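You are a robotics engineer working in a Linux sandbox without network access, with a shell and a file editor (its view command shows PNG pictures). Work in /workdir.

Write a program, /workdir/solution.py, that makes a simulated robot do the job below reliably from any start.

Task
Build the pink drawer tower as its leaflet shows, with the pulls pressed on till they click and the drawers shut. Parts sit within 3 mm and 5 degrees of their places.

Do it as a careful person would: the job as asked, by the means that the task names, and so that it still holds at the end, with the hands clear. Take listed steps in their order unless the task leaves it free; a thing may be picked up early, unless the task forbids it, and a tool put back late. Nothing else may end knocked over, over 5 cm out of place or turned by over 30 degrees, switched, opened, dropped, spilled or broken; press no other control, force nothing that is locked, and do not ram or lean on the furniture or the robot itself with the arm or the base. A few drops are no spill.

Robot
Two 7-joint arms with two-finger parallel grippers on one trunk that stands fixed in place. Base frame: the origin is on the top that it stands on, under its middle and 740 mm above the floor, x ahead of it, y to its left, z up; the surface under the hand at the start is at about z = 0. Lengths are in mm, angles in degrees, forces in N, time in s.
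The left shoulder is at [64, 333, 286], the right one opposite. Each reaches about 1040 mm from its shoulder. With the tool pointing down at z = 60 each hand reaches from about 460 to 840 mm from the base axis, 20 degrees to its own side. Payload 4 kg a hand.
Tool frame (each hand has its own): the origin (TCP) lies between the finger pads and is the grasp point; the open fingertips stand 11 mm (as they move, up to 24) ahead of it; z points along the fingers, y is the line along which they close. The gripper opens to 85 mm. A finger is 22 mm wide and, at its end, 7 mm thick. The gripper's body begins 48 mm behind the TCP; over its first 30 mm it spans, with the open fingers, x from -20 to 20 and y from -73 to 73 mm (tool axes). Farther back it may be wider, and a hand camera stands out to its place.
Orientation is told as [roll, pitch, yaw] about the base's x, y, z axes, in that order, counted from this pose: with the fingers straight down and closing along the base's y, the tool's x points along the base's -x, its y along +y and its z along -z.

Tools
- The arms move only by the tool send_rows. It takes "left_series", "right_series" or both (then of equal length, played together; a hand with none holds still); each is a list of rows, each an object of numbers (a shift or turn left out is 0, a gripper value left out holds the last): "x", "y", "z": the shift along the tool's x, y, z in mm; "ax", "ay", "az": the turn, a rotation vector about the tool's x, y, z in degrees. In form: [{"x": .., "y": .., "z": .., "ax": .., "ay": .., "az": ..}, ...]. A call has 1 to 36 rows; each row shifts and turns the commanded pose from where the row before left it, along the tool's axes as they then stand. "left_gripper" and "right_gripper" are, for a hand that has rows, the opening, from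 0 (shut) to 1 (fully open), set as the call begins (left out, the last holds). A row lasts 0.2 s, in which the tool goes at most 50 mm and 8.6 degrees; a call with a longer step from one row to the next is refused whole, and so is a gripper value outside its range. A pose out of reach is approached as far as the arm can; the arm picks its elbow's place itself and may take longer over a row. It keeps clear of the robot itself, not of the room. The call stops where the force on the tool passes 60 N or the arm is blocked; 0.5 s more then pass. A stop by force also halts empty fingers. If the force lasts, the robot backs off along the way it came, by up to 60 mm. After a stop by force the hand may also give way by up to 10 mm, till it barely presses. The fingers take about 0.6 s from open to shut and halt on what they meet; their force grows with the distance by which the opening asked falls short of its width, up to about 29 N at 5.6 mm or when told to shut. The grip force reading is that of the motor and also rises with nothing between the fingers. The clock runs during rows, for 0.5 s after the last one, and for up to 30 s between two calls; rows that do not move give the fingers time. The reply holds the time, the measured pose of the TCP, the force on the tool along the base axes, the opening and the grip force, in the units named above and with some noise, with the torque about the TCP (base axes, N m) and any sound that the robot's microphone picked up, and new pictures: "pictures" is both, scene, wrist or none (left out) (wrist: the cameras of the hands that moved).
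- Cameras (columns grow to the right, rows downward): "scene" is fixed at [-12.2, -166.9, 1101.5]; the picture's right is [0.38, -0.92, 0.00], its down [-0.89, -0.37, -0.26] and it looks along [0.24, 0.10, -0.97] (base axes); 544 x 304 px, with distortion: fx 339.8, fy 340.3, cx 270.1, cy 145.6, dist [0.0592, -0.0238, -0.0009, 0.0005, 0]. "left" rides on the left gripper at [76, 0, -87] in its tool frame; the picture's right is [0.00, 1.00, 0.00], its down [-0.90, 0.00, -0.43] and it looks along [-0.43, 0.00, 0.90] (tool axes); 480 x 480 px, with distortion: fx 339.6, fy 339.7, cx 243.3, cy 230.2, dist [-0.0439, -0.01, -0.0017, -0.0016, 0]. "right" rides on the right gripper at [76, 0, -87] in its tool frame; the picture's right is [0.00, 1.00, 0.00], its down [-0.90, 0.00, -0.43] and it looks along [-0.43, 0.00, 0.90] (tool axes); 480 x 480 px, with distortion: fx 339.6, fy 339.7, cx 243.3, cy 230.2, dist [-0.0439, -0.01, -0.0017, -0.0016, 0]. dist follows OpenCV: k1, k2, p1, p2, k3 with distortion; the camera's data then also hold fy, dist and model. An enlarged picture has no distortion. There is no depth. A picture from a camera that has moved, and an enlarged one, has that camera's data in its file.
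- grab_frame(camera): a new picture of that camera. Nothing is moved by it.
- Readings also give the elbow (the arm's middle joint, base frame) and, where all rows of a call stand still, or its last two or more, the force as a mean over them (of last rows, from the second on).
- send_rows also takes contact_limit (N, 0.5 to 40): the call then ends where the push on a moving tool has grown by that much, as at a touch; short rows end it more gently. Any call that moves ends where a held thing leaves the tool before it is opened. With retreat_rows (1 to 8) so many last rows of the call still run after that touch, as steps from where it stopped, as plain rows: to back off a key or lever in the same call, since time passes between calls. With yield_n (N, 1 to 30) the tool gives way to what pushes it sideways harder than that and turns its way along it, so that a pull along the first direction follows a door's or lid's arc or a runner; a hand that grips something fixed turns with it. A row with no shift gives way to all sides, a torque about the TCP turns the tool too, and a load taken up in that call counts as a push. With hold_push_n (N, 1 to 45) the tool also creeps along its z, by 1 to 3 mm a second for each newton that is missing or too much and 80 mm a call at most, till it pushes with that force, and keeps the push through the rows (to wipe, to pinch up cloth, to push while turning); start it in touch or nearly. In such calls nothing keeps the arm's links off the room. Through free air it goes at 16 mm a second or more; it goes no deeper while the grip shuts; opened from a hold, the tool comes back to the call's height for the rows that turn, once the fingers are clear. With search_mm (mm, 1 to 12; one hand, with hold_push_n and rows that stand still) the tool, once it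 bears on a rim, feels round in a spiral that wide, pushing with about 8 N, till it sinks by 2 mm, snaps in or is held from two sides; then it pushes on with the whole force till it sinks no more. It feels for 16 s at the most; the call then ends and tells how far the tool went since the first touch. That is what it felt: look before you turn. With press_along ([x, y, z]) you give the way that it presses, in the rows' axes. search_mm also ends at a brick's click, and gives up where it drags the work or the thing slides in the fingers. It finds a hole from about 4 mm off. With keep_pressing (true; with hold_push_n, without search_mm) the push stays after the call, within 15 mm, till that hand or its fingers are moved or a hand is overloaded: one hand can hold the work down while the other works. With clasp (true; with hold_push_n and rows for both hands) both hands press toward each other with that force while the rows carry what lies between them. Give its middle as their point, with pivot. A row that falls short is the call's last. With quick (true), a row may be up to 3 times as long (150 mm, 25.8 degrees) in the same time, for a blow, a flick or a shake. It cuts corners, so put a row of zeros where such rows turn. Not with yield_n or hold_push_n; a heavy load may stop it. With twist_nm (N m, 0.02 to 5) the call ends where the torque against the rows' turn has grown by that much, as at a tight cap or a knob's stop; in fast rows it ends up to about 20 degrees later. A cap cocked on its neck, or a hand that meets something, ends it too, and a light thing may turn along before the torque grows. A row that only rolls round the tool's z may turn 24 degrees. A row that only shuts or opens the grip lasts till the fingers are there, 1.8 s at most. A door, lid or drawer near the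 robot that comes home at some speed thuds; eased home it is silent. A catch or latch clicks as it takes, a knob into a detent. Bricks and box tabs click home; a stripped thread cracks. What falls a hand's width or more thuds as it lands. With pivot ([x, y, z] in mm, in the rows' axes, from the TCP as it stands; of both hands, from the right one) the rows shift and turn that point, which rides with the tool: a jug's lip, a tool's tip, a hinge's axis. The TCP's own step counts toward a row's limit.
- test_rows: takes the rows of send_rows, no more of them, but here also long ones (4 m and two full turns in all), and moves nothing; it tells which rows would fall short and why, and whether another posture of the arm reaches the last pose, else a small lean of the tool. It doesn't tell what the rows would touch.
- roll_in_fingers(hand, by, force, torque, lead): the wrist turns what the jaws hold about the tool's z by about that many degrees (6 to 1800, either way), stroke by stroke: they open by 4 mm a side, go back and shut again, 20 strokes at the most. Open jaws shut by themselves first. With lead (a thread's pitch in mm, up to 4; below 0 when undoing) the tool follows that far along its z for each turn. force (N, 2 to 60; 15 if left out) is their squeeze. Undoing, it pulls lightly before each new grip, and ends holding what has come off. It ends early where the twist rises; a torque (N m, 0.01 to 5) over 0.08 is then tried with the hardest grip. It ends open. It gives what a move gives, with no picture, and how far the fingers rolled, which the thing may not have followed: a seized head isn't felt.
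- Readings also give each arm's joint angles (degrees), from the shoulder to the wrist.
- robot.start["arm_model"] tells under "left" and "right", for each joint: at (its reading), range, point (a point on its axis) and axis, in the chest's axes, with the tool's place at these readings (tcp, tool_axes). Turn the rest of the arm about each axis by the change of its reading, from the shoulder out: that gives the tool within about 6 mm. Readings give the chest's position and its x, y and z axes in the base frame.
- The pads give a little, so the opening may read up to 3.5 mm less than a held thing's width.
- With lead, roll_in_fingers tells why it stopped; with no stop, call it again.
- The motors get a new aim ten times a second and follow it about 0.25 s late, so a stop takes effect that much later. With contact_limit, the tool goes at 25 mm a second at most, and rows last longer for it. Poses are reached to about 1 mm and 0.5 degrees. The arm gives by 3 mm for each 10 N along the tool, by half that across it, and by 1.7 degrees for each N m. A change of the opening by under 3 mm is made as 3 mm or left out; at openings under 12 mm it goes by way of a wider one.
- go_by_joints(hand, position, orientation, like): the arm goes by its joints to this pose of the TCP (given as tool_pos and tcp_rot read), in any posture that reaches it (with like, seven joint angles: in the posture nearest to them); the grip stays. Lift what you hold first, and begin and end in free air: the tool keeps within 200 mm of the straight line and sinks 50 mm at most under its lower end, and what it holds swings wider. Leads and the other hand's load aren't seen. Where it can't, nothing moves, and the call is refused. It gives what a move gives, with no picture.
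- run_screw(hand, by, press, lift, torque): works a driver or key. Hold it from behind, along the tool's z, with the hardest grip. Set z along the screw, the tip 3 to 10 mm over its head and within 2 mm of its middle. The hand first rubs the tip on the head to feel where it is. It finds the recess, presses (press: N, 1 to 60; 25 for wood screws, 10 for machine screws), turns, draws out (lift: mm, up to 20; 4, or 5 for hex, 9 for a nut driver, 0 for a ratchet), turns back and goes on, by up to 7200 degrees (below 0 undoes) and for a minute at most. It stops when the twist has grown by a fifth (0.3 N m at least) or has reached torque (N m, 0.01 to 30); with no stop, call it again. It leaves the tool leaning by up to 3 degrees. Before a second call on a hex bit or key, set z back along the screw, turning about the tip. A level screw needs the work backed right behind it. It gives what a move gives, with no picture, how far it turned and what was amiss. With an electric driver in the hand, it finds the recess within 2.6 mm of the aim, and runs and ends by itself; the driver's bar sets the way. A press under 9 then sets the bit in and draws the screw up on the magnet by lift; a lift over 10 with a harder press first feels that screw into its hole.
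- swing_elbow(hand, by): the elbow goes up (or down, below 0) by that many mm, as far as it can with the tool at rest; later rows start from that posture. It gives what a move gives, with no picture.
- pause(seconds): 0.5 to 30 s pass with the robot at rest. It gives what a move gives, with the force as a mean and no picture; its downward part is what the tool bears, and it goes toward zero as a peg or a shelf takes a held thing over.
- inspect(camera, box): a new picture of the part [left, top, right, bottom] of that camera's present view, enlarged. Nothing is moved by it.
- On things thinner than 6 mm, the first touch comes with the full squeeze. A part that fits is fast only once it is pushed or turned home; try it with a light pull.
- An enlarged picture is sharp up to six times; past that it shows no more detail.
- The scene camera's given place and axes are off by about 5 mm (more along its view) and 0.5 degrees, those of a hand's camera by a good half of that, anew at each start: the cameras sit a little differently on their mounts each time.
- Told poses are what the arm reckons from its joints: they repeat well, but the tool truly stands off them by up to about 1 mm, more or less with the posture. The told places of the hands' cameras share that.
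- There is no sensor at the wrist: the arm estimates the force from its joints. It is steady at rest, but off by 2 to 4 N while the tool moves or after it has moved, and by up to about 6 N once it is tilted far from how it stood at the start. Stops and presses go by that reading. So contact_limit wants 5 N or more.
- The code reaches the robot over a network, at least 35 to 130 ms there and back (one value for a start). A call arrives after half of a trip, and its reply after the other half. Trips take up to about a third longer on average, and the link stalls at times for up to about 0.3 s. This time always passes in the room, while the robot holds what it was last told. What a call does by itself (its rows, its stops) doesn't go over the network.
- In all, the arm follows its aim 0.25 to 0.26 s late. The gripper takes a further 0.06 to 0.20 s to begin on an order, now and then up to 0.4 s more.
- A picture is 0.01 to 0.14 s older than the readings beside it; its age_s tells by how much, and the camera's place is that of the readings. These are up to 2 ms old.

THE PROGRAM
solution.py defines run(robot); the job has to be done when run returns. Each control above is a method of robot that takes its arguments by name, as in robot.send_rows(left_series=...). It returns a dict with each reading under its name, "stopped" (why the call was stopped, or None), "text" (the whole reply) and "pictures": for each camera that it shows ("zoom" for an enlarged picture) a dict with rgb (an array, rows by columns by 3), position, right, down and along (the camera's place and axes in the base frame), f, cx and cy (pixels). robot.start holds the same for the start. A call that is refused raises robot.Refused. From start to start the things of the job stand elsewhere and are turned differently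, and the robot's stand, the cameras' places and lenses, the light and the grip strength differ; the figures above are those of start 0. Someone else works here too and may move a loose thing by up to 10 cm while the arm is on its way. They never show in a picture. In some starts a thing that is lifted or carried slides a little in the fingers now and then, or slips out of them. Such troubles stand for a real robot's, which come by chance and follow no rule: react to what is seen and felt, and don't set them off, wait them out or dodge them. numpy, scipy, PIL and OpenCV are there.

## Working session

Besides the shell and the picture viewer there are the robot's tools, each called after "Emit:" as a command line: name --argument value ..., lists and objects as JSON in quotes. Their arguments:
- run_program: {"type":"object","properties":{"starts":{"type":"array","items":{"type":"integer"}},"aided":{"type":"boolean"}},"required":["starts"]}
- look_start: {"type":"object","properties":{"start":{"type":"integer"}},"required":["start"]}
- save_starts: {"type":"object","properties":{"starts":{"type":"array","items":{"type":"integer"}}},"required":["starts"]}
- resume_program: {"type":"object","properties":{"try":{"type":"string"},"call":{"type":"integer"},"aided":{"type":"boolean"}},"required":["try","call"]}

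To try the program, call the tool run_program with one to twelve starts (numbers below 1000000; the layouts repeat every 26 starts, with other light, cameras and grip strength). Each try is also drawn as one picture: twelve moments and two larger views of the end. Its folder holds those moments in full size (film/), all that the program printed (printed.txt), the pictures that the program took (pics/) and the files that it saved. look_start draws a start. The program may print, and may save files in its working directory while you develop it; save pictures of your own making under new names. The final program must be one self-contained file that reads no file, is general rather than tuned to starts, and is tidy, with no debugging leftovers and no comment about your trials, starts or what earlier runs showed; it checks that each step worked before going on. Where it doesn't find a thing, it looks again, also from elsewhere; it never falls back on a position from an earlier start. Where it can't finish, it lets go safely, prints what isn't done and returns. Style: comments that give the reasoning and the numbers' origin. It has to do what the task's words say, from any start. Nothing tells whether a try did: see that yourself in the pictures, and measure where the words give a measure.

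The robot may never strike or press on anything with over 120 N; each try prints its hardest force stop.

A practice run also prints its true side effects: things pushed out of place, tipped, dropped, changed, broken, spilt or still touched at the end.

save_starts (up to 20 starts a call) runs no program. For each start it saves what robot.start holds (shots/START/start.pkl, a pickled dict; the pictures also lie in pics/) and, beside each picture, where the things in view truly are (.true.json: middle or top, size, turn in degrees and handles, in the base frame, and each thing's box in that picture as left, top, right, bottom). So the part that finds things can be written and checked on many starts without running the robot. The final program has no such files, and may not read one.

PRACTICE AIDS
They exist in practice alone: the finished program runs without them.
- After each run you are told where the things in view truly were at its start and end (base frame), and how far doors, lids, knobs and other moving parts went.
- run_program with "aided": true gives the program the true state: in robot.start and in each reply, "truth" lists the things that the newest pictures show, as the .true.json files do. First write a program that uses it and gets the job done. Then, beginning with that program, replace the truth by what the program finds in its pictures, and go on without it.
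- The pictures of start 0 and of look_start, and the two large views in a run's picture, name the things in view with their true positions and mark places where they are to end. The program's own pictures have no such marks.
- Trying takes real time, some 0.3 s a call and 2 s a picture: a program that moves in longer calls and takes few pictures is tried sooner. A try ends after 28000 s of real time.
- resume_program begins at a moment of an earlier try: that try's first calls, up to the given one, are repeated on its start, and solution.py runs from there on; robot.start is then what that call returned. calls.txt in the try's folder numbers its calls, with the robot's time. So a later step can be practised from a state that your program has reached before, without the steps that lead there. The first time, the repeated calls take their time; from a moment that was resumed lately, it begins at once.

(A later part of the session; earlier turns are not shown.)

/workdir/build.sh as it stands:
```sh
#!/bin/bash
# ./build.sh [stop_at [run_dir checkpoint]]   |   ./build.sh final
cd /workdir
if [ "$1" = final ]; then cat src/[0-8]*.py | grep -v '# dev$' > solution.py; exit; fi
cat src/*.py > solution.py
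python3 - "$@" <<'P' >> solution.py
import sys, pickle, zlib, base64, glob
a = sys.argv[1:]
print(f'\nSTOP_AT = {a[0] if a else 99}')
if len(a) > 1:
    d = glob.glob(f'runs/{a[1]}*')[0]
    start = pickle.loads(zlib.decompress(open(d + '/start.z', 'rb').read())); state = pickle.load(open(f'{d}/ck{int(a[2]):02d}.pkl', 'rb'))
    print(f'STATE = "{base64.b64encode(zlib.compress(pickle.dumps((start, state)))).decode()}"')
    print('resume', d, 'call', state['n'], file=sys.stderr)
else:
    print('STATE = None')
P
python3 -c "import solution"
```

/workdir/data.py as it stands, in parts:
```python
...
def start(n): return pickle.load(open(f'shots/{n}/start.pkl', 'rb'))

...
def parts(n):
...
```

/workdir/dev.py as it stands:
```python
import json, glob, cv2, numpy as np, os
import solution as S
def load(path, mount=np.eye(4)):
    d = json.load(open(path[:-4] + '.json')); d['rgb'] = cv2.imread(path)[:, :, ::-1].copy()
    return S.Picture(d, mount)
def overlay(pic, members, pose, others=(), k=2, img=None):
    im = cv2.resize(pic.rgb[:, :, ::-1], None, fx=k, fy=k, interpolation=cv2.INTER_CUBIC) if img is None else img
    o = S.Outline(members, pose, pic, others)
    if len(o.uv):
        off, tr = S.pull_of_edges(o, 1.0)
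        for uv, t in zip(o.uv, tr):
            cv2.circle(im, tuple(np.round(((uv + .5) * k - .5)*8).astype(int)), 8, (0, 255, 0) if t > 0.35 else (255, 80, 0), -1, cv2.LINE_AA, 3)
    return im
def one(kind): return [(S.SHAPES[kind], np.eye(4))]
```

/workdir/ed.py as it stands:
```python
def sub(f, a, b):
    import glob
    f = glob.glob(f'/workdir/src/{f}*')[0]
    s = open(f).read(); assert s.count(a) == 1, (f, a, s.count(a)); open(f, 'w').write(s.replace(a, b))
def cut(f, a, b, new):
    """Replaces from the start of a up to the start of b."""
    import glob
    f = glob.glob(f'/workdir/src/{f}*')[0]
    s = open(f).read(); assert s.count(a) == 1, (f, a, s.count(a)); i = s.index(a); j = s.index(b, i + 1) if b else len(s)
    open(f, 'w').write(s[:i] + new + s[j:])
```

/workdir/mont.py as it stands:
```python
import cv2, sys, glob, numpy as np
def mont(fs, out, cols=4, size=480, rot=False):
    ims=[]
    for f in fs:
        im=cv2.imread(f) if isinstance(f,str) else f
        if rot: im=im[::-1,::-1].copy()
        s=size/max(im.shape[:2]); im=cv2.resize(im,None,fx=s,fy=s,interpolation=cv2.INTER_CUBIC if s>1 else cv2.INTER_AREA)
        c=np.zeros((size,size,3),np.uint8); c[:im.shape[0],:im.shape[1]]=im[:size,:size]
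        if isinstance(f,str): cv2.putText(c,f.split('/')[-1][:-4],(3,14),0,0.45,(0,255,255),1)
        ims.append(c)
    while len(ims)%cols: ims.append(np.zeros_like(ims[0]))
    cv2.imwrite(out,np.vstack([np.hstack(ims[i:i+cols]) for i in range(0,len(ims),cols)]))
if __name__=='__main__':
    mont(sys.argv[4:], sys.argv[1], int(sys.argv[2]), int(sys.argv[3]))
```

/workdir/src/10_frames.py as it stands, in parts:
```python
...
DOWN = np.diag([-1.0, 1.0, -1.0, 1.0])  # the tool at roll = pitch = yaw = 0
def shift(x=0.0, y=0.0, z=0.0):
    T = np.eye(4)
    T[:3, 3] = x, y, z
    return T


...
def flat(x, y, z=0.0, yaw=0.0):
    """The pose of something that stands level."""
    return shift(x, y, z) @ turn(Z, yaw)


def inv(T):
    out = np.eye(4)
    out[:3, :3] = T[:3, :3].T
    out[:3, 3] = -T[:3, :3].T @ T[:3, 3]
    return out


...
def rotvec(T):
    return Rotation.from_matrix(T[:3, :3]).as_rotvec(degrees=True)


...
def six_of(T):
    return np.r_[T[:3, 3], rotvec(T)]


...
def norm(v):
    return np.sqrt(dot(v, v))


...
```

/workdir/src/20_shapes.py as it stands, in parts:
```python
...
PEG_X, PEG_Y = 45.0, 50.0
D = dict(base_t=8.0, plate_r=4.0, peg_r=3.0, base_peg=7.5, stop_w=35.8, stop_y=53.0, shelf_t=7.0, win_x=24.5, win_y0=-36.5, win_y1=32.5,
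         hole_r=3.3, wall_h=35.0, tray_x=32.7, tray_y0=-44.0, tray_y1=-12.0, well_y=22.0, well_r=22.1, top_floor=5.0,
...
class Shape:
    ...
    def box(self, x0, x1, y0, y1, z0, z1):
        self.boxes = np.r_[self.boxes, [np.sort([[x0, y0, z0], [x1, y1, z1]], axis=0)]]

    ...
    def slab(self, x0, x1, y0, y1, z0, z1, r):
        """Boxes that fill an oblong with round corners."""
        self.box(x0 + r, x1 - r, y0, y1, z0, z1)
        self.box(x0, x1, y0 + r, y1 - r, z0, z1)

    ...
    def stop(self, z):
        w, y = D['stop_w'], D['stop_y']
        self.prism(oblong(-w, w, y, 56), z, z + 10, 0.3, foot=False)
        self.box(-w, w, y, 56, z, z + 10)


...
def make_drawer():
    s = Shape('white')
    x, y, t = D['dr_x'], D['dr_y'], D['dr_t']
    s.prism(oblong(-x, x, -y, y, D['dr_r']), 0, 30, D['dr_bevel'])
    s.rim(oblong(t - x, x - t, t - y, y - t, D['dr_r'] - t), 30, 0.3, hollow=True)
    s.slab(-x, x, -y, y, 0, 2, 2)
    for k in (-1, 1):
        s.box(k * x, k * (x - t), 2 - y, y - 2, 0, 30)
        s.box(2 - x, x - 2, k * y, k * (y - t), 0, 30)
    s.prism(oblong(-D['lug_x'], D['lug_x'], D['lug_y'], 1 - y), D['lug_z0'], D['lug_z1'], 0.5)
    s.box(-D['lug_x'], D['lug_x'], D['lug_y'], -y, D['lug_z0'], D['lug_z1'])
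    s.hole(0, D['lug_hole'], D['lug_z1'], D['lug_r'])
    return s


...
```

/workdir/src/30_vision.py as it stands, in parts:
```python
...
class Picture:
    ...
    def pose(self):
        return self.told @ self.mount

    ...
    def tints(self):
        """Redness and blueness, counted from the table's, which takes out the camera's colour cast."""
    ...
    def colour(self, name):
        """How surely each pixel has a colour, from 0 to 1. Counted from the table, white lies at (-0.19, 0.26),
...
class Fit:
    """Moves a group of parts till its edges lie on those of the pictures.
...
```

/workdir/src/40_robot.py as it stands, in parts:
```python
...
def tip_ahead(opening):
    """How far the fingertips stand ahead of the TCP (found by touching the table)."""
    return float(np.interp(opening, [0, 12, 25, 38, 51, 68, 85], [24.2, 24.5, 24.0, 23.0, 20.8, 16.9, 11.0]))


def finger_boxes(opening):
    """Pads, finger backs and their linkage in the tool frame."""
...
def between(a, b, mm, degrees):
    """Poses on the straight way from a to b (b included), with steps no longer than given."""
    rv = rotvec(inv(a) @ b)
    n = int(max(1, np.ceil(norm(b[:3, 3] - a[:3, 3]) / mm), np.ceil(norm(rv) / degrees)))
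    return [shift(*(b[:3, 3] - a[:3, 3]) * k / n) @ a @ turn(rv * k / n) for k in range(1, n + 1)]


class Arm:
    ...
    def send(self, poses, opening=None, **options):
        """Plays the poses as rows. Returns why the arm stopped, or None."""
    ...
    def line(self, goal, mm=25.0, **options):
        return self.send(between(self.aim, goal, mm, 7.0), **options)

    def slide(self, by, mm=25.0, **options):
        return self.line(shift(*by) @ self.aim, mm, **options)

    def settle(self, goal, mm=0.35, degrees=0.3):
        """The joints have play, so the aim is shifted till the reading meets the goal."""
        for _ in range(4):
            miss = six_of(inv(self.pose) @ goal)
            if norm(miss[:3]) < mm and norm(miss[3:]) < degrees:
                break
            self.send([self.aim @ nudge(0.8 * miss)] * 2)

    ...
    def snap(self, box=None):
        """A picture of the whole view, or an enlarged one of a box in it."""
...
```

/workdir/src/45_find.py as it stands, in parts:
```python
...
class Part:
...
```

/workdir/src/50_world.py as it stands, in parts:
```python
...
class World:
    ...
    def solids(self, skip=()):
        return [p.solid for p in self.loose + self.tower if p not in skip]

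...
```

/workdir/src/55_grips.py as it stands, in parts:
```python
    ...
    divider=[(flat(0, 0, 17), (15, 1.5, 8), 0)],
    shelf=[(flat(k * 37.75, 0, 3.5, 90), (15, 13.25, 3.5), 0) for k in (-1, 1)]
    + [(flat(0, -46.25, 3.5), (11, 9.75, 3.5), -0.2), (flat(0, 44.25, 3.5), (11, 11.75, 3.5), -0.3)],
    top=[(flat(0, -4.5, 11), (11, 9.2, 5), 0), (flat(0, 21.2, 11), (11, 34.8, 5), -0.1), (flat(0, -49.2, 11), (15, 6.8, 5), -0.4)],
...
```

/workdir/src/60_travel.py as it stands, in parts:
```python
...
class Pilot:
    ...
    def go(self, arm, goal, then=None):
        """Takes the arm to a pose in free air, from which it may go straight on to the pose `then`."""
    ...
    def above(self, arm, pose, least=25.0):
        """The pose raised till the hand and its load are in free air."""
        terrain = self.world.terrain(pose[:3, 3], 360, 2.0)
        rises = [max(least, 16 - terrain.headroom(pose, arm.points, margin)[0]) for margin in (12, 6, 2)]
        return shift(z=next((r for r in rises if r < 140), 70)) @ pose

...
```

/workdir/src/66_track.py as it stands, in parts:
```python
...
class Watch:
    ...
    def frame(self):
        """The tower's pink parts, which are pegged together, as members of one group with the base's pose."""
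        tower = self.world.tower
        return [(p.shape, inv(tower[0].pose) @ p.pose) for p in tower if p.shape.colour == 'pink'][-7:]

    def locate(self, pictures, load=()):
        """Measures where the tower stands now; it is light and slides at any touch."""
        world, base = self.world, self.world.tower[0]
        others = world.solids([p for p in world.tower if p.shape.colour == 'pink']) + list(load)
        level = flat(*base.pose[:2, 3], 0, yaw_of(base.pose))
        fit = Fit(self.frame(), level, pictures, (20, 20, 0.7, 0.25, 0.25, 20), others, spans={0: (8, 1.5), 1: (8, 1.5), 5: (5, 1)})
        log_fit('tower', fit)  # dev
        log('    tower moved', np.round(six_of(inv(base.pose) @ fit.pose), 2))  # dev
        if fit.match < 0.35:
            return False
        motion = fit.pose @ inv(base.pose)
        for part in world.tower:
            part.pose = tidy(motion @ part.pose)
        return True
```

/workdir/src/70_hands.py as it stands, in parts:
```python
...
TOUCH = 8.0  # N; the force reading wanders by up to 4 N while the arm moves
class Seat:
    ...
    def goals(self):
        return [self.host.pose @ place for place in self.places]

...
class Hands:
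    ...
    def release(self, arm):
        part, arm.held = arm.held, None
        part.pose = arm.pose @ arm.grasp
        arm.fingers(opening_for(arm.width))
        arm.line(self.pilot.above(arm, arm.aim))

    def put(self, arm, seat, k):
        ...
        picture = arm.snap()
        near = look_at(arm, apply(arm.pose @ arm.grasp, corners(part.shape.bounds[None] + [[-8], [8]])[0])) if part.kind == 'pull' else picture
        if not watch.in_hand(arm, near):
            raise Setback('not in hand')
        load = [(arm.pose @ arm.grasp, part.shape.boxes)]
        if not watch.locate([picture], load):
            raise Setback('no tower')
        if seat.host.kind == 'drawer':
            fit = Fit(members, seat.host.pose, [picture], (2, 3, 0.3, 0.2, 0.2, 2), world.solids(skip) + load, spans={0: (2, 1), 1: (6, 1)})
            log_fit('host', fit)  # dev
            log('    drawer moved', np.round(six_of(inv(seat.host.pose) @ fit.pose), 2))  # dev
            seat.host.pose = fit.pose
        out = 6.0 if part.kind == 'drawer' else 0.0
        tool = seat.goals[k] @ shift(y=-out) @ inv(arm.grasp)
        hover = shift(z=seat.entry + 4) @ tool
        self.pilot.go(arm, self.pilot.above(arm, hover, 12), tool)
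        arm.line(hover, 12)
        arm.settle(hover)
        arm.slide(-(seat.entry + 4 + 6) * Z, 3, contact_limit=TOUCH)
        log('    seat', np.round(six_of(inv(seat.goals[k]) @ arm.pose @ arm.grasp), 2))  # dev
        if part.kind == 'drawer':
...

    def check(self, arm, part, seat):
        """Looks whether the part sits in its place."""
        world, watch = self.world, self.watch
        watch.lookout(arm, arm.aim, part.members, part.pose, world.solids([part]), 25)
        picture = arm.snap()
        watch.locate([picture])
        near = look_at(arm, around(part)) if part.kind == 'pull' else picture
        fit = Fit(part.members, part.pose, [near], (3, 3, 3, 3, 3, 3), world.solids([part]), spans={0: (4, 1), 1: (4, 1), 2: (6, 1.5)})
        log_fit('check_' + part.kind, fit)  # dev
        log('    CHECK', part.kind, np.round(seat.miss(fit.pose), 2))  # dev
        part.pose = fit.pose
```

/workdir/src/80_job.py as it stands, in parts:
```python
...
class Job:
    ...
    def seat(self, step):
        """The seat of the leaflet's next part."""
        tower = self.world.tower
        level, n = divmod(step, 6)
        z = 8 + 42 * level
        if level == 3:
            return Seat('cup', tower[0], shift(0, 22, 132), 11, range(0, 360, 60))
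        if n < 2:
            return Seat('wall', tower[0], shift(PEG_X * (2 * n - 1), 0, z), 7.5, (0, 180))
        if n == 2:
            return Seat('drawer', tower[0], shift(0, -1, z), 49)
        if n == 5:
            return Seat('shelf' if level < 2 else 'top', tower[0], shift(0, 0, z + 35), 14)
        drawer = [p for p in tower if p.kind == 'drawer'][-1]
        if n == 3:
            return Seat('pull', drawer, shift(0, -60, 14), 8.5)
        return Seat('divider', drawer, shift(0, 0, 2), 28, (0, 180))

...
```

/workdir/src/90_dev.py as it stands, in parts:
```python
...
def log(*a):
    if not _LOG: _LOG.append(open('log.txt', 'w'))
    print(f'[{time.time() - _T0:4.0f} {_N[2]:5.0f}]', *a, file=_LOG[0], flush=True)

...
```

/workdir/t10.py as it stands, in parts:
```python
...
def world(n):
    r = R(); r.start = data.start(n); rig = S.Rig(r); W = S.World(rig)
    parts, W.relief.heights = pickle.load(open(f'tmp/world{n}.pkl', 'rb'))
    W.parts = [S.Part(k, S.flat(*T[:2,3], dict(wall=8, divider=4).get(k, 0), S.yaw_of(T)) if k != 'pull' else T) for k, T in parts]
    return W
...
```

```bash
cd /workdir && W=260 ./lg -c 016 4 4 | sed -n '/host/,$p' | grep -e send_ -e TEXT -e moved -e seat | sed -e 's/q \[[^]]*\]//' | cut -c1-130 | tail -32; python3 mont.py tmp/a.png 5 288 $(ls runs/016_start21/pics/*zoom.png | tail -11 | head -10)
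```

```text
[ 151 415] . send_ r 3 [302.6, -140.7, 64.9] [-1.0, -15.7, -85.0] F [1.2, -0.5, 3.9] w 25.9  
[ 151 416] . send_ r 2 [302.5, -141.1, 62.3] [-0.6, -15.5, -84.7] F [1.1, -0.6, 5.6] w 25.9  
[ 152 417] . send_ r 2 [302.3, -141.1, 62.3] [-0.5, -15.5, -84.9] F [3.1, -0.2, 4.4] w 25.9  
[ 153 418] . send_ r 2 [301.5, -141.3, 62.6] [-0.5, -15.8, -85.1] F [4.4, -1.3, 4.6] w 25.9  
[ 154 419] . send_ r 2 [301.4, -141.4, 62.2] [-0.5, -15.7, -85.0] F [2.7, -0.5, 6.1] w 25.9  
[ 155 421] . send_ r 7 {'contact_limit': 8.0} [301.4, -141.7, 60.3] [-0.8, -15.9, -84.8] F [1.1, 0.2, -0.5] w 25.9  {'stopped in r
[ 155 421] seat [-0.36 -0.68 10.82 -0.22 0.16 -0.04]
[ 155 421] . send_ r 1 [300.0, -140.9, 58.2] [-0.8, -15.9, -84.8] F [1.0, -0.9, -0.5] w 25.9  
[ 155 421] seat [-1.67 0.23 8.71 -0.22 0.16 -0.04]
[ 157 422] . send_ r 1 [300.2, -141.2, 56.5] [-0.8, -15.9, -84.8] F [0.2, -0.5, -0.6] w 25.9  
[ 157 422] seat [-1.48 -0.1 7.01 -0.22 0.16 -0.04]
[ 158 423] . send_ r 1 [300.2, -141.2, 54.3] [-0.8, -15.9, -84.8] F [0.8, -0.3, -0.5] w 25.9  
[ 158 423] seat [-1.46 -0.11 4.81 -0.22 0.16 -0.04]
[ 159 424] . send_ r 1 [300.4, -140.8, 53.7] [-0.8, -15.8, -84.8] F [0.6, -1.4, 3.1] w 25.9  
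[ 159 424] seat [-1.22 0.32 4.22 -0.12 0.16 -0.04]
[ 160 425] . send_ r 1 [300.4, -140.9, 53.6] [-0.8, -15.8, -84.8] F [-0.2, -1.9, 7.6] w 25.9  
[ 160 425] seat [-1.23 0.22 4.12 -0.12 0.16 -0.04]
[ 161 426] . send_ r 1 [300.6, -141.2, 53.2] [-0.8, -15.7, -84.8] F [-0.5, -3.1, 12.2] w 25.9  
[ 161 426] seat [-1.05 -0.05 3.74 -0.02 0.16 -0.03]
[ 162 427] . send_ r 1 [300.6, -142.0, 51.8] [-0.7, -15.8, -85.0] F [0.4, -4.9, 14.5] w 25.9  
[ 162 427] seat [-1.04 -0.9 2.33 -0.11 0.06 -0.21]
[ 163 428] . send_ r 1 [300.8, -142.5, 50.6] [-0.7, -15.8, -85.0] F [0.7, -5.2, 15.8] w 25.9  
[ 163 428] seat [-0.88 -1.43 1.14 -0.11 0.06 -0.21]
[ 164 428] . send_ r 1 [300.9, -143.3, 47.4] [-0.7, -15.9, -84.9] F [0.1, -6.0, 13.8] w 25.9  
[ 164 428] seat [-0.83 -2.3 -2.07 -0.21 0.06 -0.11]
[ 166 429] . send_ r 1 [301.0, -143.6, 45.5] [-0.8, -15.9, -85.0] F [0.4, -5.8, 12.4] w 25.9  
[ 166 429] seat [-0.77 -2.62 -3.97 -0.21 0.15 -0.24]
[ 166 429] seat [-0.77 -2.62 -3.97 -0.21 0.15 -0.24]
[ 167 432] . send_ r 4 {'right_gripper': 0.42} [301.0, -143.2, 45.6] [-0.8, -15.9, -84.8] F [1.0, -0.9, -1.0] w 35.9  
[ 167 433] . send_ r 3 [300.0, -141.5, 92.1] [-0.7, -15.8, -84.8] F [0.8, 0.0, -0.6] w 35.9  
[ 168 434] . send_ r 4 [351.9, -203.3, 117.3] [-0.8, -15.7, -84.8] F [1.7, 1.5, -0.6] w 35.9  
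[ 169 434] tower moved [-0. 0.97 -0.31 0.01 0.01 -0.72]
```

View /workdir/tmp/a.png

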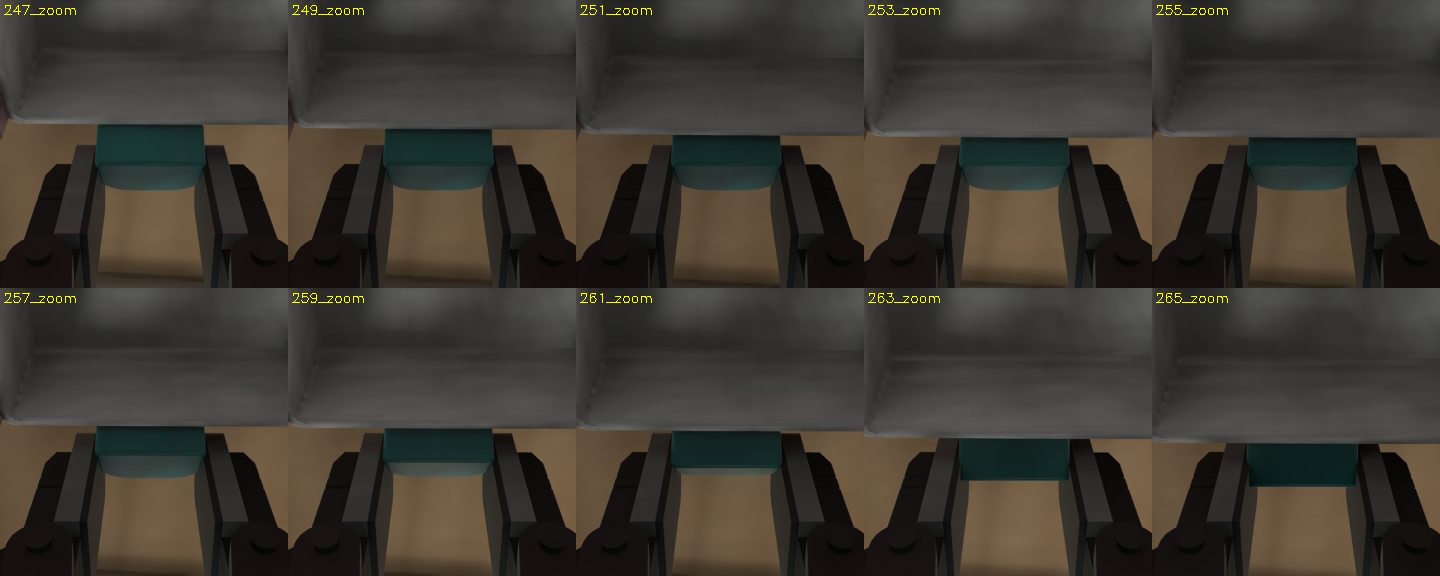

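```bash
cd /workdir && python3 - <<'E'
from ed import *
cut('70', "        out = 6.0 if part.kind == 'drawer' else 0.0", "    def check(", """        out = dict(drawer=6.0, pull=2.5).get(part.kind, 0.0)
        tool = seat.goals[k] @ shift(y=-out) @ inv(arm.grasp)
        hover = shift(z=seat.entry + 3) @ tool
        self.pilot.go(arm, self.pilot.above(arm, hover, 12), tool)
        arm.line(hover, 12)
        if part.kind == 'pull':
            hover = shift(*seat.goals[k][:3, 1] * out) @ hover
            arm.line(hover)
        arm.settle(hover)
        arm.slide(-(seat.entry + 3 + 6) * Z, 3, contact_limit=TOUCH)
        log('    seat', np.round(six_of(inv(seat.goals[k]) @ arm.pose @ arm.grasp), 2))  # dev
        if part.kind == 'drawer':
            arm.slide(0.7 * Z)
            arm.slide(seat.host.pose[:3, 1] * (out + 0.5), 2, contact_limit=TOUCH)
        log('    seat', np.round(six_of(inv(seat.goals[k]) @ arm.pose @ arm.grasp), 2))  # dev
        self.release(arm)
        if part.kind == 'pull':
            tips = [seat.goals[k] @ flat(0, -6.5, 10.5 + tip_ahead(0), yaw) @ DOWN for yaw in (90, -90)]
            tip = min(tips, key=lambda t: norm(rotvec(inv(t) @ arm.aim)))
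            arm.send(between(arm.aim, shift(z=35) @ tip, 10, 4), 0)
            arm.line(shift(z=9) @ tip); arm.settle(shift(z=9) @ tip)
            arm.snap([140, 120, 340, 320])
            arm.slide(-12 * Z, 3, contact_limit=TOUCH)
            for n in range(9):
                arm.slide(-1.5 * Z)
                log('    seat', np.round(six_of(inv(tip) @ arm.pose), 2))
                arm.snap([140, 120, 340, 320])
            arm.slide(50 * Z)

""")
sub('66', "spans={0: (8, 1.5), 1: (8, 1.5), 5: (5, 1)})", "spans={0: (8, 1.5), 1: (8, 1.5), 5: (5, 1)})")
sub('70', "(2, 3, 0.3, 0.2, 0.2, 2), world.solids(skip) + load, spans={0: (2, 1), 1: (6, 1)})", "(0.5, 3, 0.3, 0.2, 0.2, 0.5), world.solids(skip) + load, spans={1: (6, 1)})")
E
./build.sh 5 015 4
```

```text
resume runs/015_start21 call 171
```

Emit:
resume_program --try "015_start21" --call 171

```text
start 21: the program ran to its end; ended at 412 s after 28 calls; force stops 0; side effects: dt pull0 is still touched; picture: runs/017_start21/film.png
truly, at the start (base frame, mm): tower base middle [296.0, -73.0, 9.0], turned 6.0 degrees; side wall middle [222.0, 79.0, 33.0], turned -114.0 degrees; side wall middle [238.0, 116.0, 33.0], turned -114.0 degrees; tower drawer middle [313.0, -194.0, 15.0], turned 87.0 degrees; drawer divider middle [411.0, -324.0, 17.0], turned -90.0 degrees; tower shelf middle [455.0, 58.0, 9.0], turned -98.0 degrees; side wall middle [254.0, 153.0, 33.0], turned -114.0 degrees; side wall middle [270.0, 189.0, 33.0], turned -114.0 degrees; tower drawer middle [289.0, -305.0, 15.0], turned -90.0 degrees; drawer divider middle [455.0, -324.0, 17.0], turned -90.0 degrees; tower shelf middle [496.0, 310.0, 9.0], turned 138.0 degrees; side wall middle [287.0, 226.0, 33.0],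 turned -114.0 degrees; side wall middle [303.0, 262.0, 33.0], turned -114.0 degrees; tower drawer middle [454.0, -195.0, 15.0], turned -90.0 degrees; drawer divider middle [499.0, -324.0, 17.0], turned -90.0 degrees; tower top middle [435.0, -77.0, 8.0], turned 4.0 degrees
truly, at the end (base frame, mm): tower base middle [297.0, -72.0, 9.0], turned 6.0 degrees; side wall middle [253.0, -77.0, 34.0], turned -174.0 degrees; side wall middle [342.0, -68.0, 34.0], turned -174.0 degrees; tower drawer middle [297.0, -79.0, 24.0], turned 6.0 degrees; drawer divider middle [411.0, -324.0, 17.0], turned -90.0 degrees; tower shelf middle [455.0, 58.0, 9.0], turned -98.0 degrees; side wall middle [254.0, 153.0, 33.0], turned -114.0 degrees; side wall middle [270.0, 189.0, 33.0], turned -114.0 degrees; tower drawer middle [289.0, -305.0, 15.0], turned -90.0 degrees; drawer divider middle [455.0, -324.0, 17.0], turned -90.0 degrees; tower shelf middle [496.0, 310.0, 9.0], turned 138.0 degrees; side wall middle [287.0, 226.0, 33.0], turned -114.0 degrees; side wall middle [303.0, 262.0, 33.0], turned -114.0 degrees; tower drawer middle [454.0, -195.0, 15.0], turned -90.0 degrees; drawer divider middle [499.0, -324.0, 17.0], turned -90.0 degrees; tower top middle [435.0, -77.0, 8.0], turned 4.0 degrees
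Traceback (most recent call last):
  File "solution.py", line 1983, in run
    job.build()
    ~~~~~~~~~^^
  File "solution.py", line 1908, in build
    self.install(self.seat(len(world.tower) - 1))
    ~~~~~~~~~~~~^^^^^^^^^^^^^^^^^^^^^^^^^^^^^^^^^
  File "solution.py", line 1892, in install
    hands.put(plan.arm, seat, plan.goal)
    ~~~~~~~~~^^^^^^^^^^^^^^^^^^^^^^^^^^^
  File "solution.py", line 1798, in put
    raise Setback('not in hand')
<run_path>.Setback: not in hand
```

```bash
cd /workdir && W=200 ./lg 017 | sed -e 's/doubt.*//'; python3 mont.py tmp/a.png 3 400 runs/017_start21/f00*{pull0,hand_pull0}.jpg; ls runs/017_start21
```

```text
[ 0 0] === checkpoint 4 at call 171
[ 9 359] fit f001 see_pull match 0.64 seen 222 
[ 9 359] merits [87, -37, -24, -36, 2, -36, -13, -30] moved [-0.6 1.5 -0.5 -0.4 -1.8 0.1]
[ 15 369] fit f002 see_pull match 0.44 seen 237 
[ 15 369] merits [46, -34, -23, -26, -3, -36, -22, -38] moved [ 0.3 1.1 1.3 -0.2 -1.2 1.5]
[ 25 384] fit f003 see_pull match 0.57 seen 220 
[ 25 384] merits [71, -32, -2, -30, 0, -31, -7, -35] moved [-1.4 -0.5 -0.2 -2.5 0.6 -0.3]
[ 25 384] PLAN pull [ 687. -379. 5.] right width 26.0 worth -2.31 leans 13 15
[ 29 392] fit f004 see_pull match 0.47 seen 112 
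[ 29 392] merits [25, -17, -13, -19, -14, -20, -7, -15] moved [-0.1 0.3 0.3 -0. -0.1 -0.3]
[ 37 412] fit f005 hand_pull match 0.29 seen 69 
[ 37 412] slid [-1.59 -0.01 -0.74 0.04 0.87 -0.04]
[ 37 412] Traceback (most recent call last):
 File "solution.py", line 1983, in run
 job.build()
 ~~~~~~~~~^^
 File "solution.py", line 1908, in build
 self.install(self.seat(len(world.tower) - 1))
 ~~~~~~~~~~~~^^^^^^^^^^^^^^^^^^^^^^^^^^^^^^^^^
 File "solution.py", line 1892, in install
 hands.put(plan.arm, seat, plan.goal)
 ~~~~~~~~~^^^^^^^^^^^^^^^^^^^^^^^^^^^
 File "solution.py", line 1798, in put
 raise Setback('not in hand')
<run_path>.Setback: not in hand

calls.txt
ck04.pkl
f001_see_pull0.jpg
f001_see_pull1.jpg
f002_see_pull0.jpg
f002_see_pull1.jpg
f003_see_pull0.jpg
f003_see_pull1.jpg
f004_see_pull0.jpg
f005_hand_pull0.jpg
film
film.png
log.txt
pics
printed.txt
solution.py
start.z
```

View /workdir/tmp/a.png

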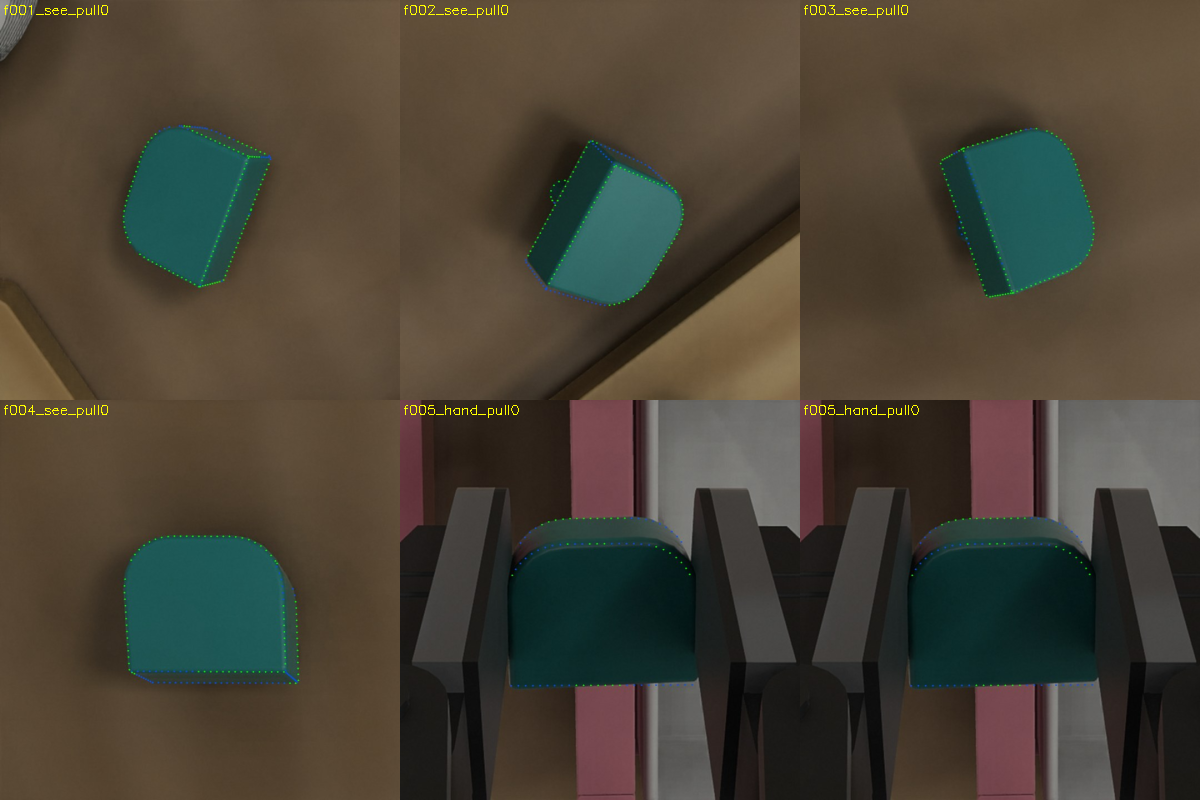

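```bash
cd /workdir && ls runs/015_start21/pics/*right.png | tail -12 | xargs -n1 basename | tr '\n' ' ' && python3 - <<'E'
import dev, numpy as np, cv2, glob, solution as S
fs=sorted(glob.glob('runs/015_start21/pics/*right.png'))[-9:]
rows=[]
for f in (fs[1],fs[3],fs[5]):
    p=dev.load(f); r,b=p.tints()
    g=lambda a: cv2.cvtColor(np.uint8(255*np.clip(a,0,1)),8)
    rows.append(cv2.resize(np.hstack([p.rgb[:,:,::-1], g(p.colour('white')), g(p.colour('pink')), g(r+0.5)])[40:400],None,fx=.75,fy=.75))
cv2.imwrite('tmp/a.png',np.vstack(rows))
E
```

```text
137_right.png 156_right.png 170_right.png 172_right.png 189_right.png 203_right.png 239_right.png 253_right.png 269_right.png 281_right.png 297_right.png 310_right.png 
```

View /workdir/tmp/a.png

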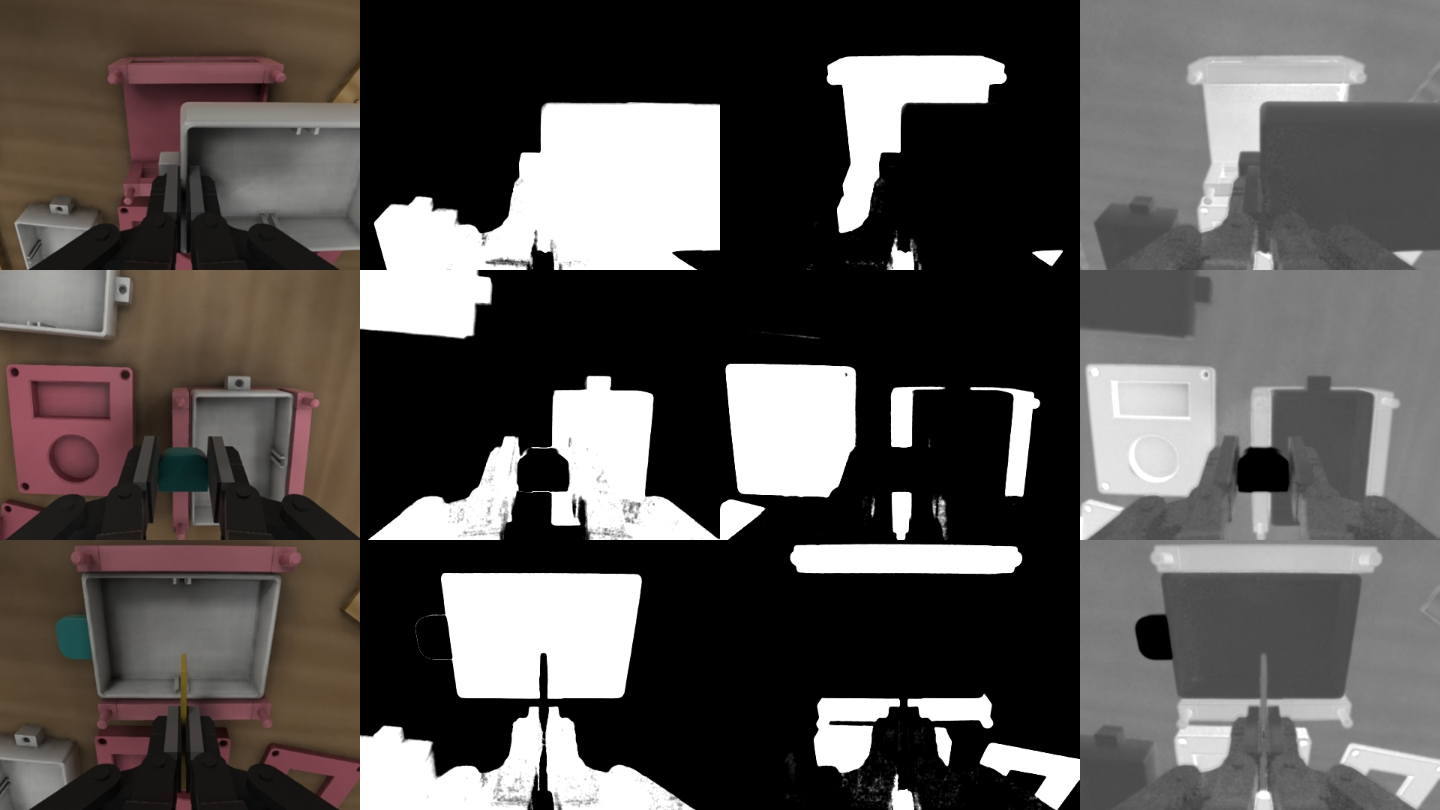

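```bash
cd /workdir && python3 - <<'E'
from ed import *
sub('20', "base_t=8.0", "base_t=9.0"); sub('20', "base_peg=7.5", "base_peg=6.5"); sub('20', "shelf_t=7.0", "shelf_t=8.0")
sub('20', "z, z + 10, 0.3, foot=False)\n        self.box(-w, w, y, 56, z, z + 10)", "z, z + 9, 0.3, foot=False)\n        self.box(-w, w, y, 56, z, z + 9)")
sub('20', "s.slab(-x, x, -y, y, 0, 2, 2)", "s.slab(-x, x, -y, y, 0, 4, 2)")
sub('80', "z = 8 + 42 * level", "z = 9 + 43 * level"); sub('80', "shift(0, 22, 132)", "shift(0, 22, 135)"); sub('80', "shift(0, 0, 2), 28", "shift(0, 0, 4), 26"); sub('80', "z), 7.5,", "z), 6.5,")
sub('55', "(flat(k * 37.75, 0, 3.5, 90), (15, 13.25, 3.5), 0)", "(flat(k * 37.75, 0, 4, 90), (15, 13.25, 4), 0)")
sub('55', "[(flat(0, -46.25, 3.5), (11, 9.75, 3.5), -0.2), (flat(0, 44.25, 3.5), (11, 11.75, 3.5), -0.3)]", "[(flat(0, -46.25, 4), (11, 9.75, 4), -0.2), (flat(0, 44.25, 4), (11, 11.75, 4), -0.3)]")
E
cat >> dev.py <<'E'
def state(run, k):
    import pickle, zlib
    d = glob.glob(f'runs/{run}*')[0]; st = pickle.load(open(f'{d}/ck{k:02d}.pkl', 'rb'))
    class R: pass
    r = R(); r.start = pickle.loads(zlib.decompress(open(d + '/start.z', 'rb').read())); r.Refused = KeyError
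    job = S.Job(r); w = job.world
    w.parts = [S.Part(*p) for p in st['parts']]; w.tower = [w.parts[i] for i in st['tower']]; w.relief.heights = st['heights']
    for a, (m, aim, _) in zip(job.rig.arms, st['arms']): a.mount, a.aim, a.told_camera = m, aim, r.start['told'][a.name]
    return job
def shot(job, run, name, side=1, opening=20):
    arm = job.rig.arms[side]; p = load(glob.glob(f'runs/{run}*/pics/{name}*.png')[0], arm.mount)
    p.blinds = [(p.told @ S.inv(arm.told_camera), S.finger_boxes(opening))]; return p
np.set_printoptions(suppress=True, linewidth=200, precision=2)
E
./build.sh; python3 - <<'E'
import dev, numpy as np, cv2, solution as S
job=dev.state('015',4); w=job.world; p=dev.shot(job,'015','239',1,26)
for q in w.tower[1:]: q.pose=S.shift(z=1)@q.pose
job.watch.locate([p]); d=w.tower[-1]
print(S.six_of(S.inv(w.tower[0].pose)@d.pose))
for dx in (-2,-1,0,1):
    f=S.Fit(d.members,d.pose@S.shift(dx),[p],(2,3,.3,.2,.2,2),w.solids([d])); print(dx,f.match,S.six_of(S.inv(w.tower[0].pose)@f.pose))
im=dev.overlay(p,d.members,f.pose,w.solids([d]),4); im=dev.overlay(p,job.watch.frame(),w.tower[0].pose,[d.solid],4,im)
cv2.imwrite('tmp/a.png',im[680:1300,860:1780])
E
```

```text
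[-0.81 -0.77  8.99  0.34  0.56  0.11]
-2 0.33508782101268286 [-3.11 -0.93  9.    0.3   0.64 -0.18]
-1 0.335360130218035 [-2.98 -0.93  8.98  0.3   0.66 -0.12]
0 0.32834881293121176 [-2.4  -0.9   8.91  0.31  0.66  0.19]
1 0.33913012070976983 [-2.12 -0.9   8.88  0.31  0.62  0.26]
```

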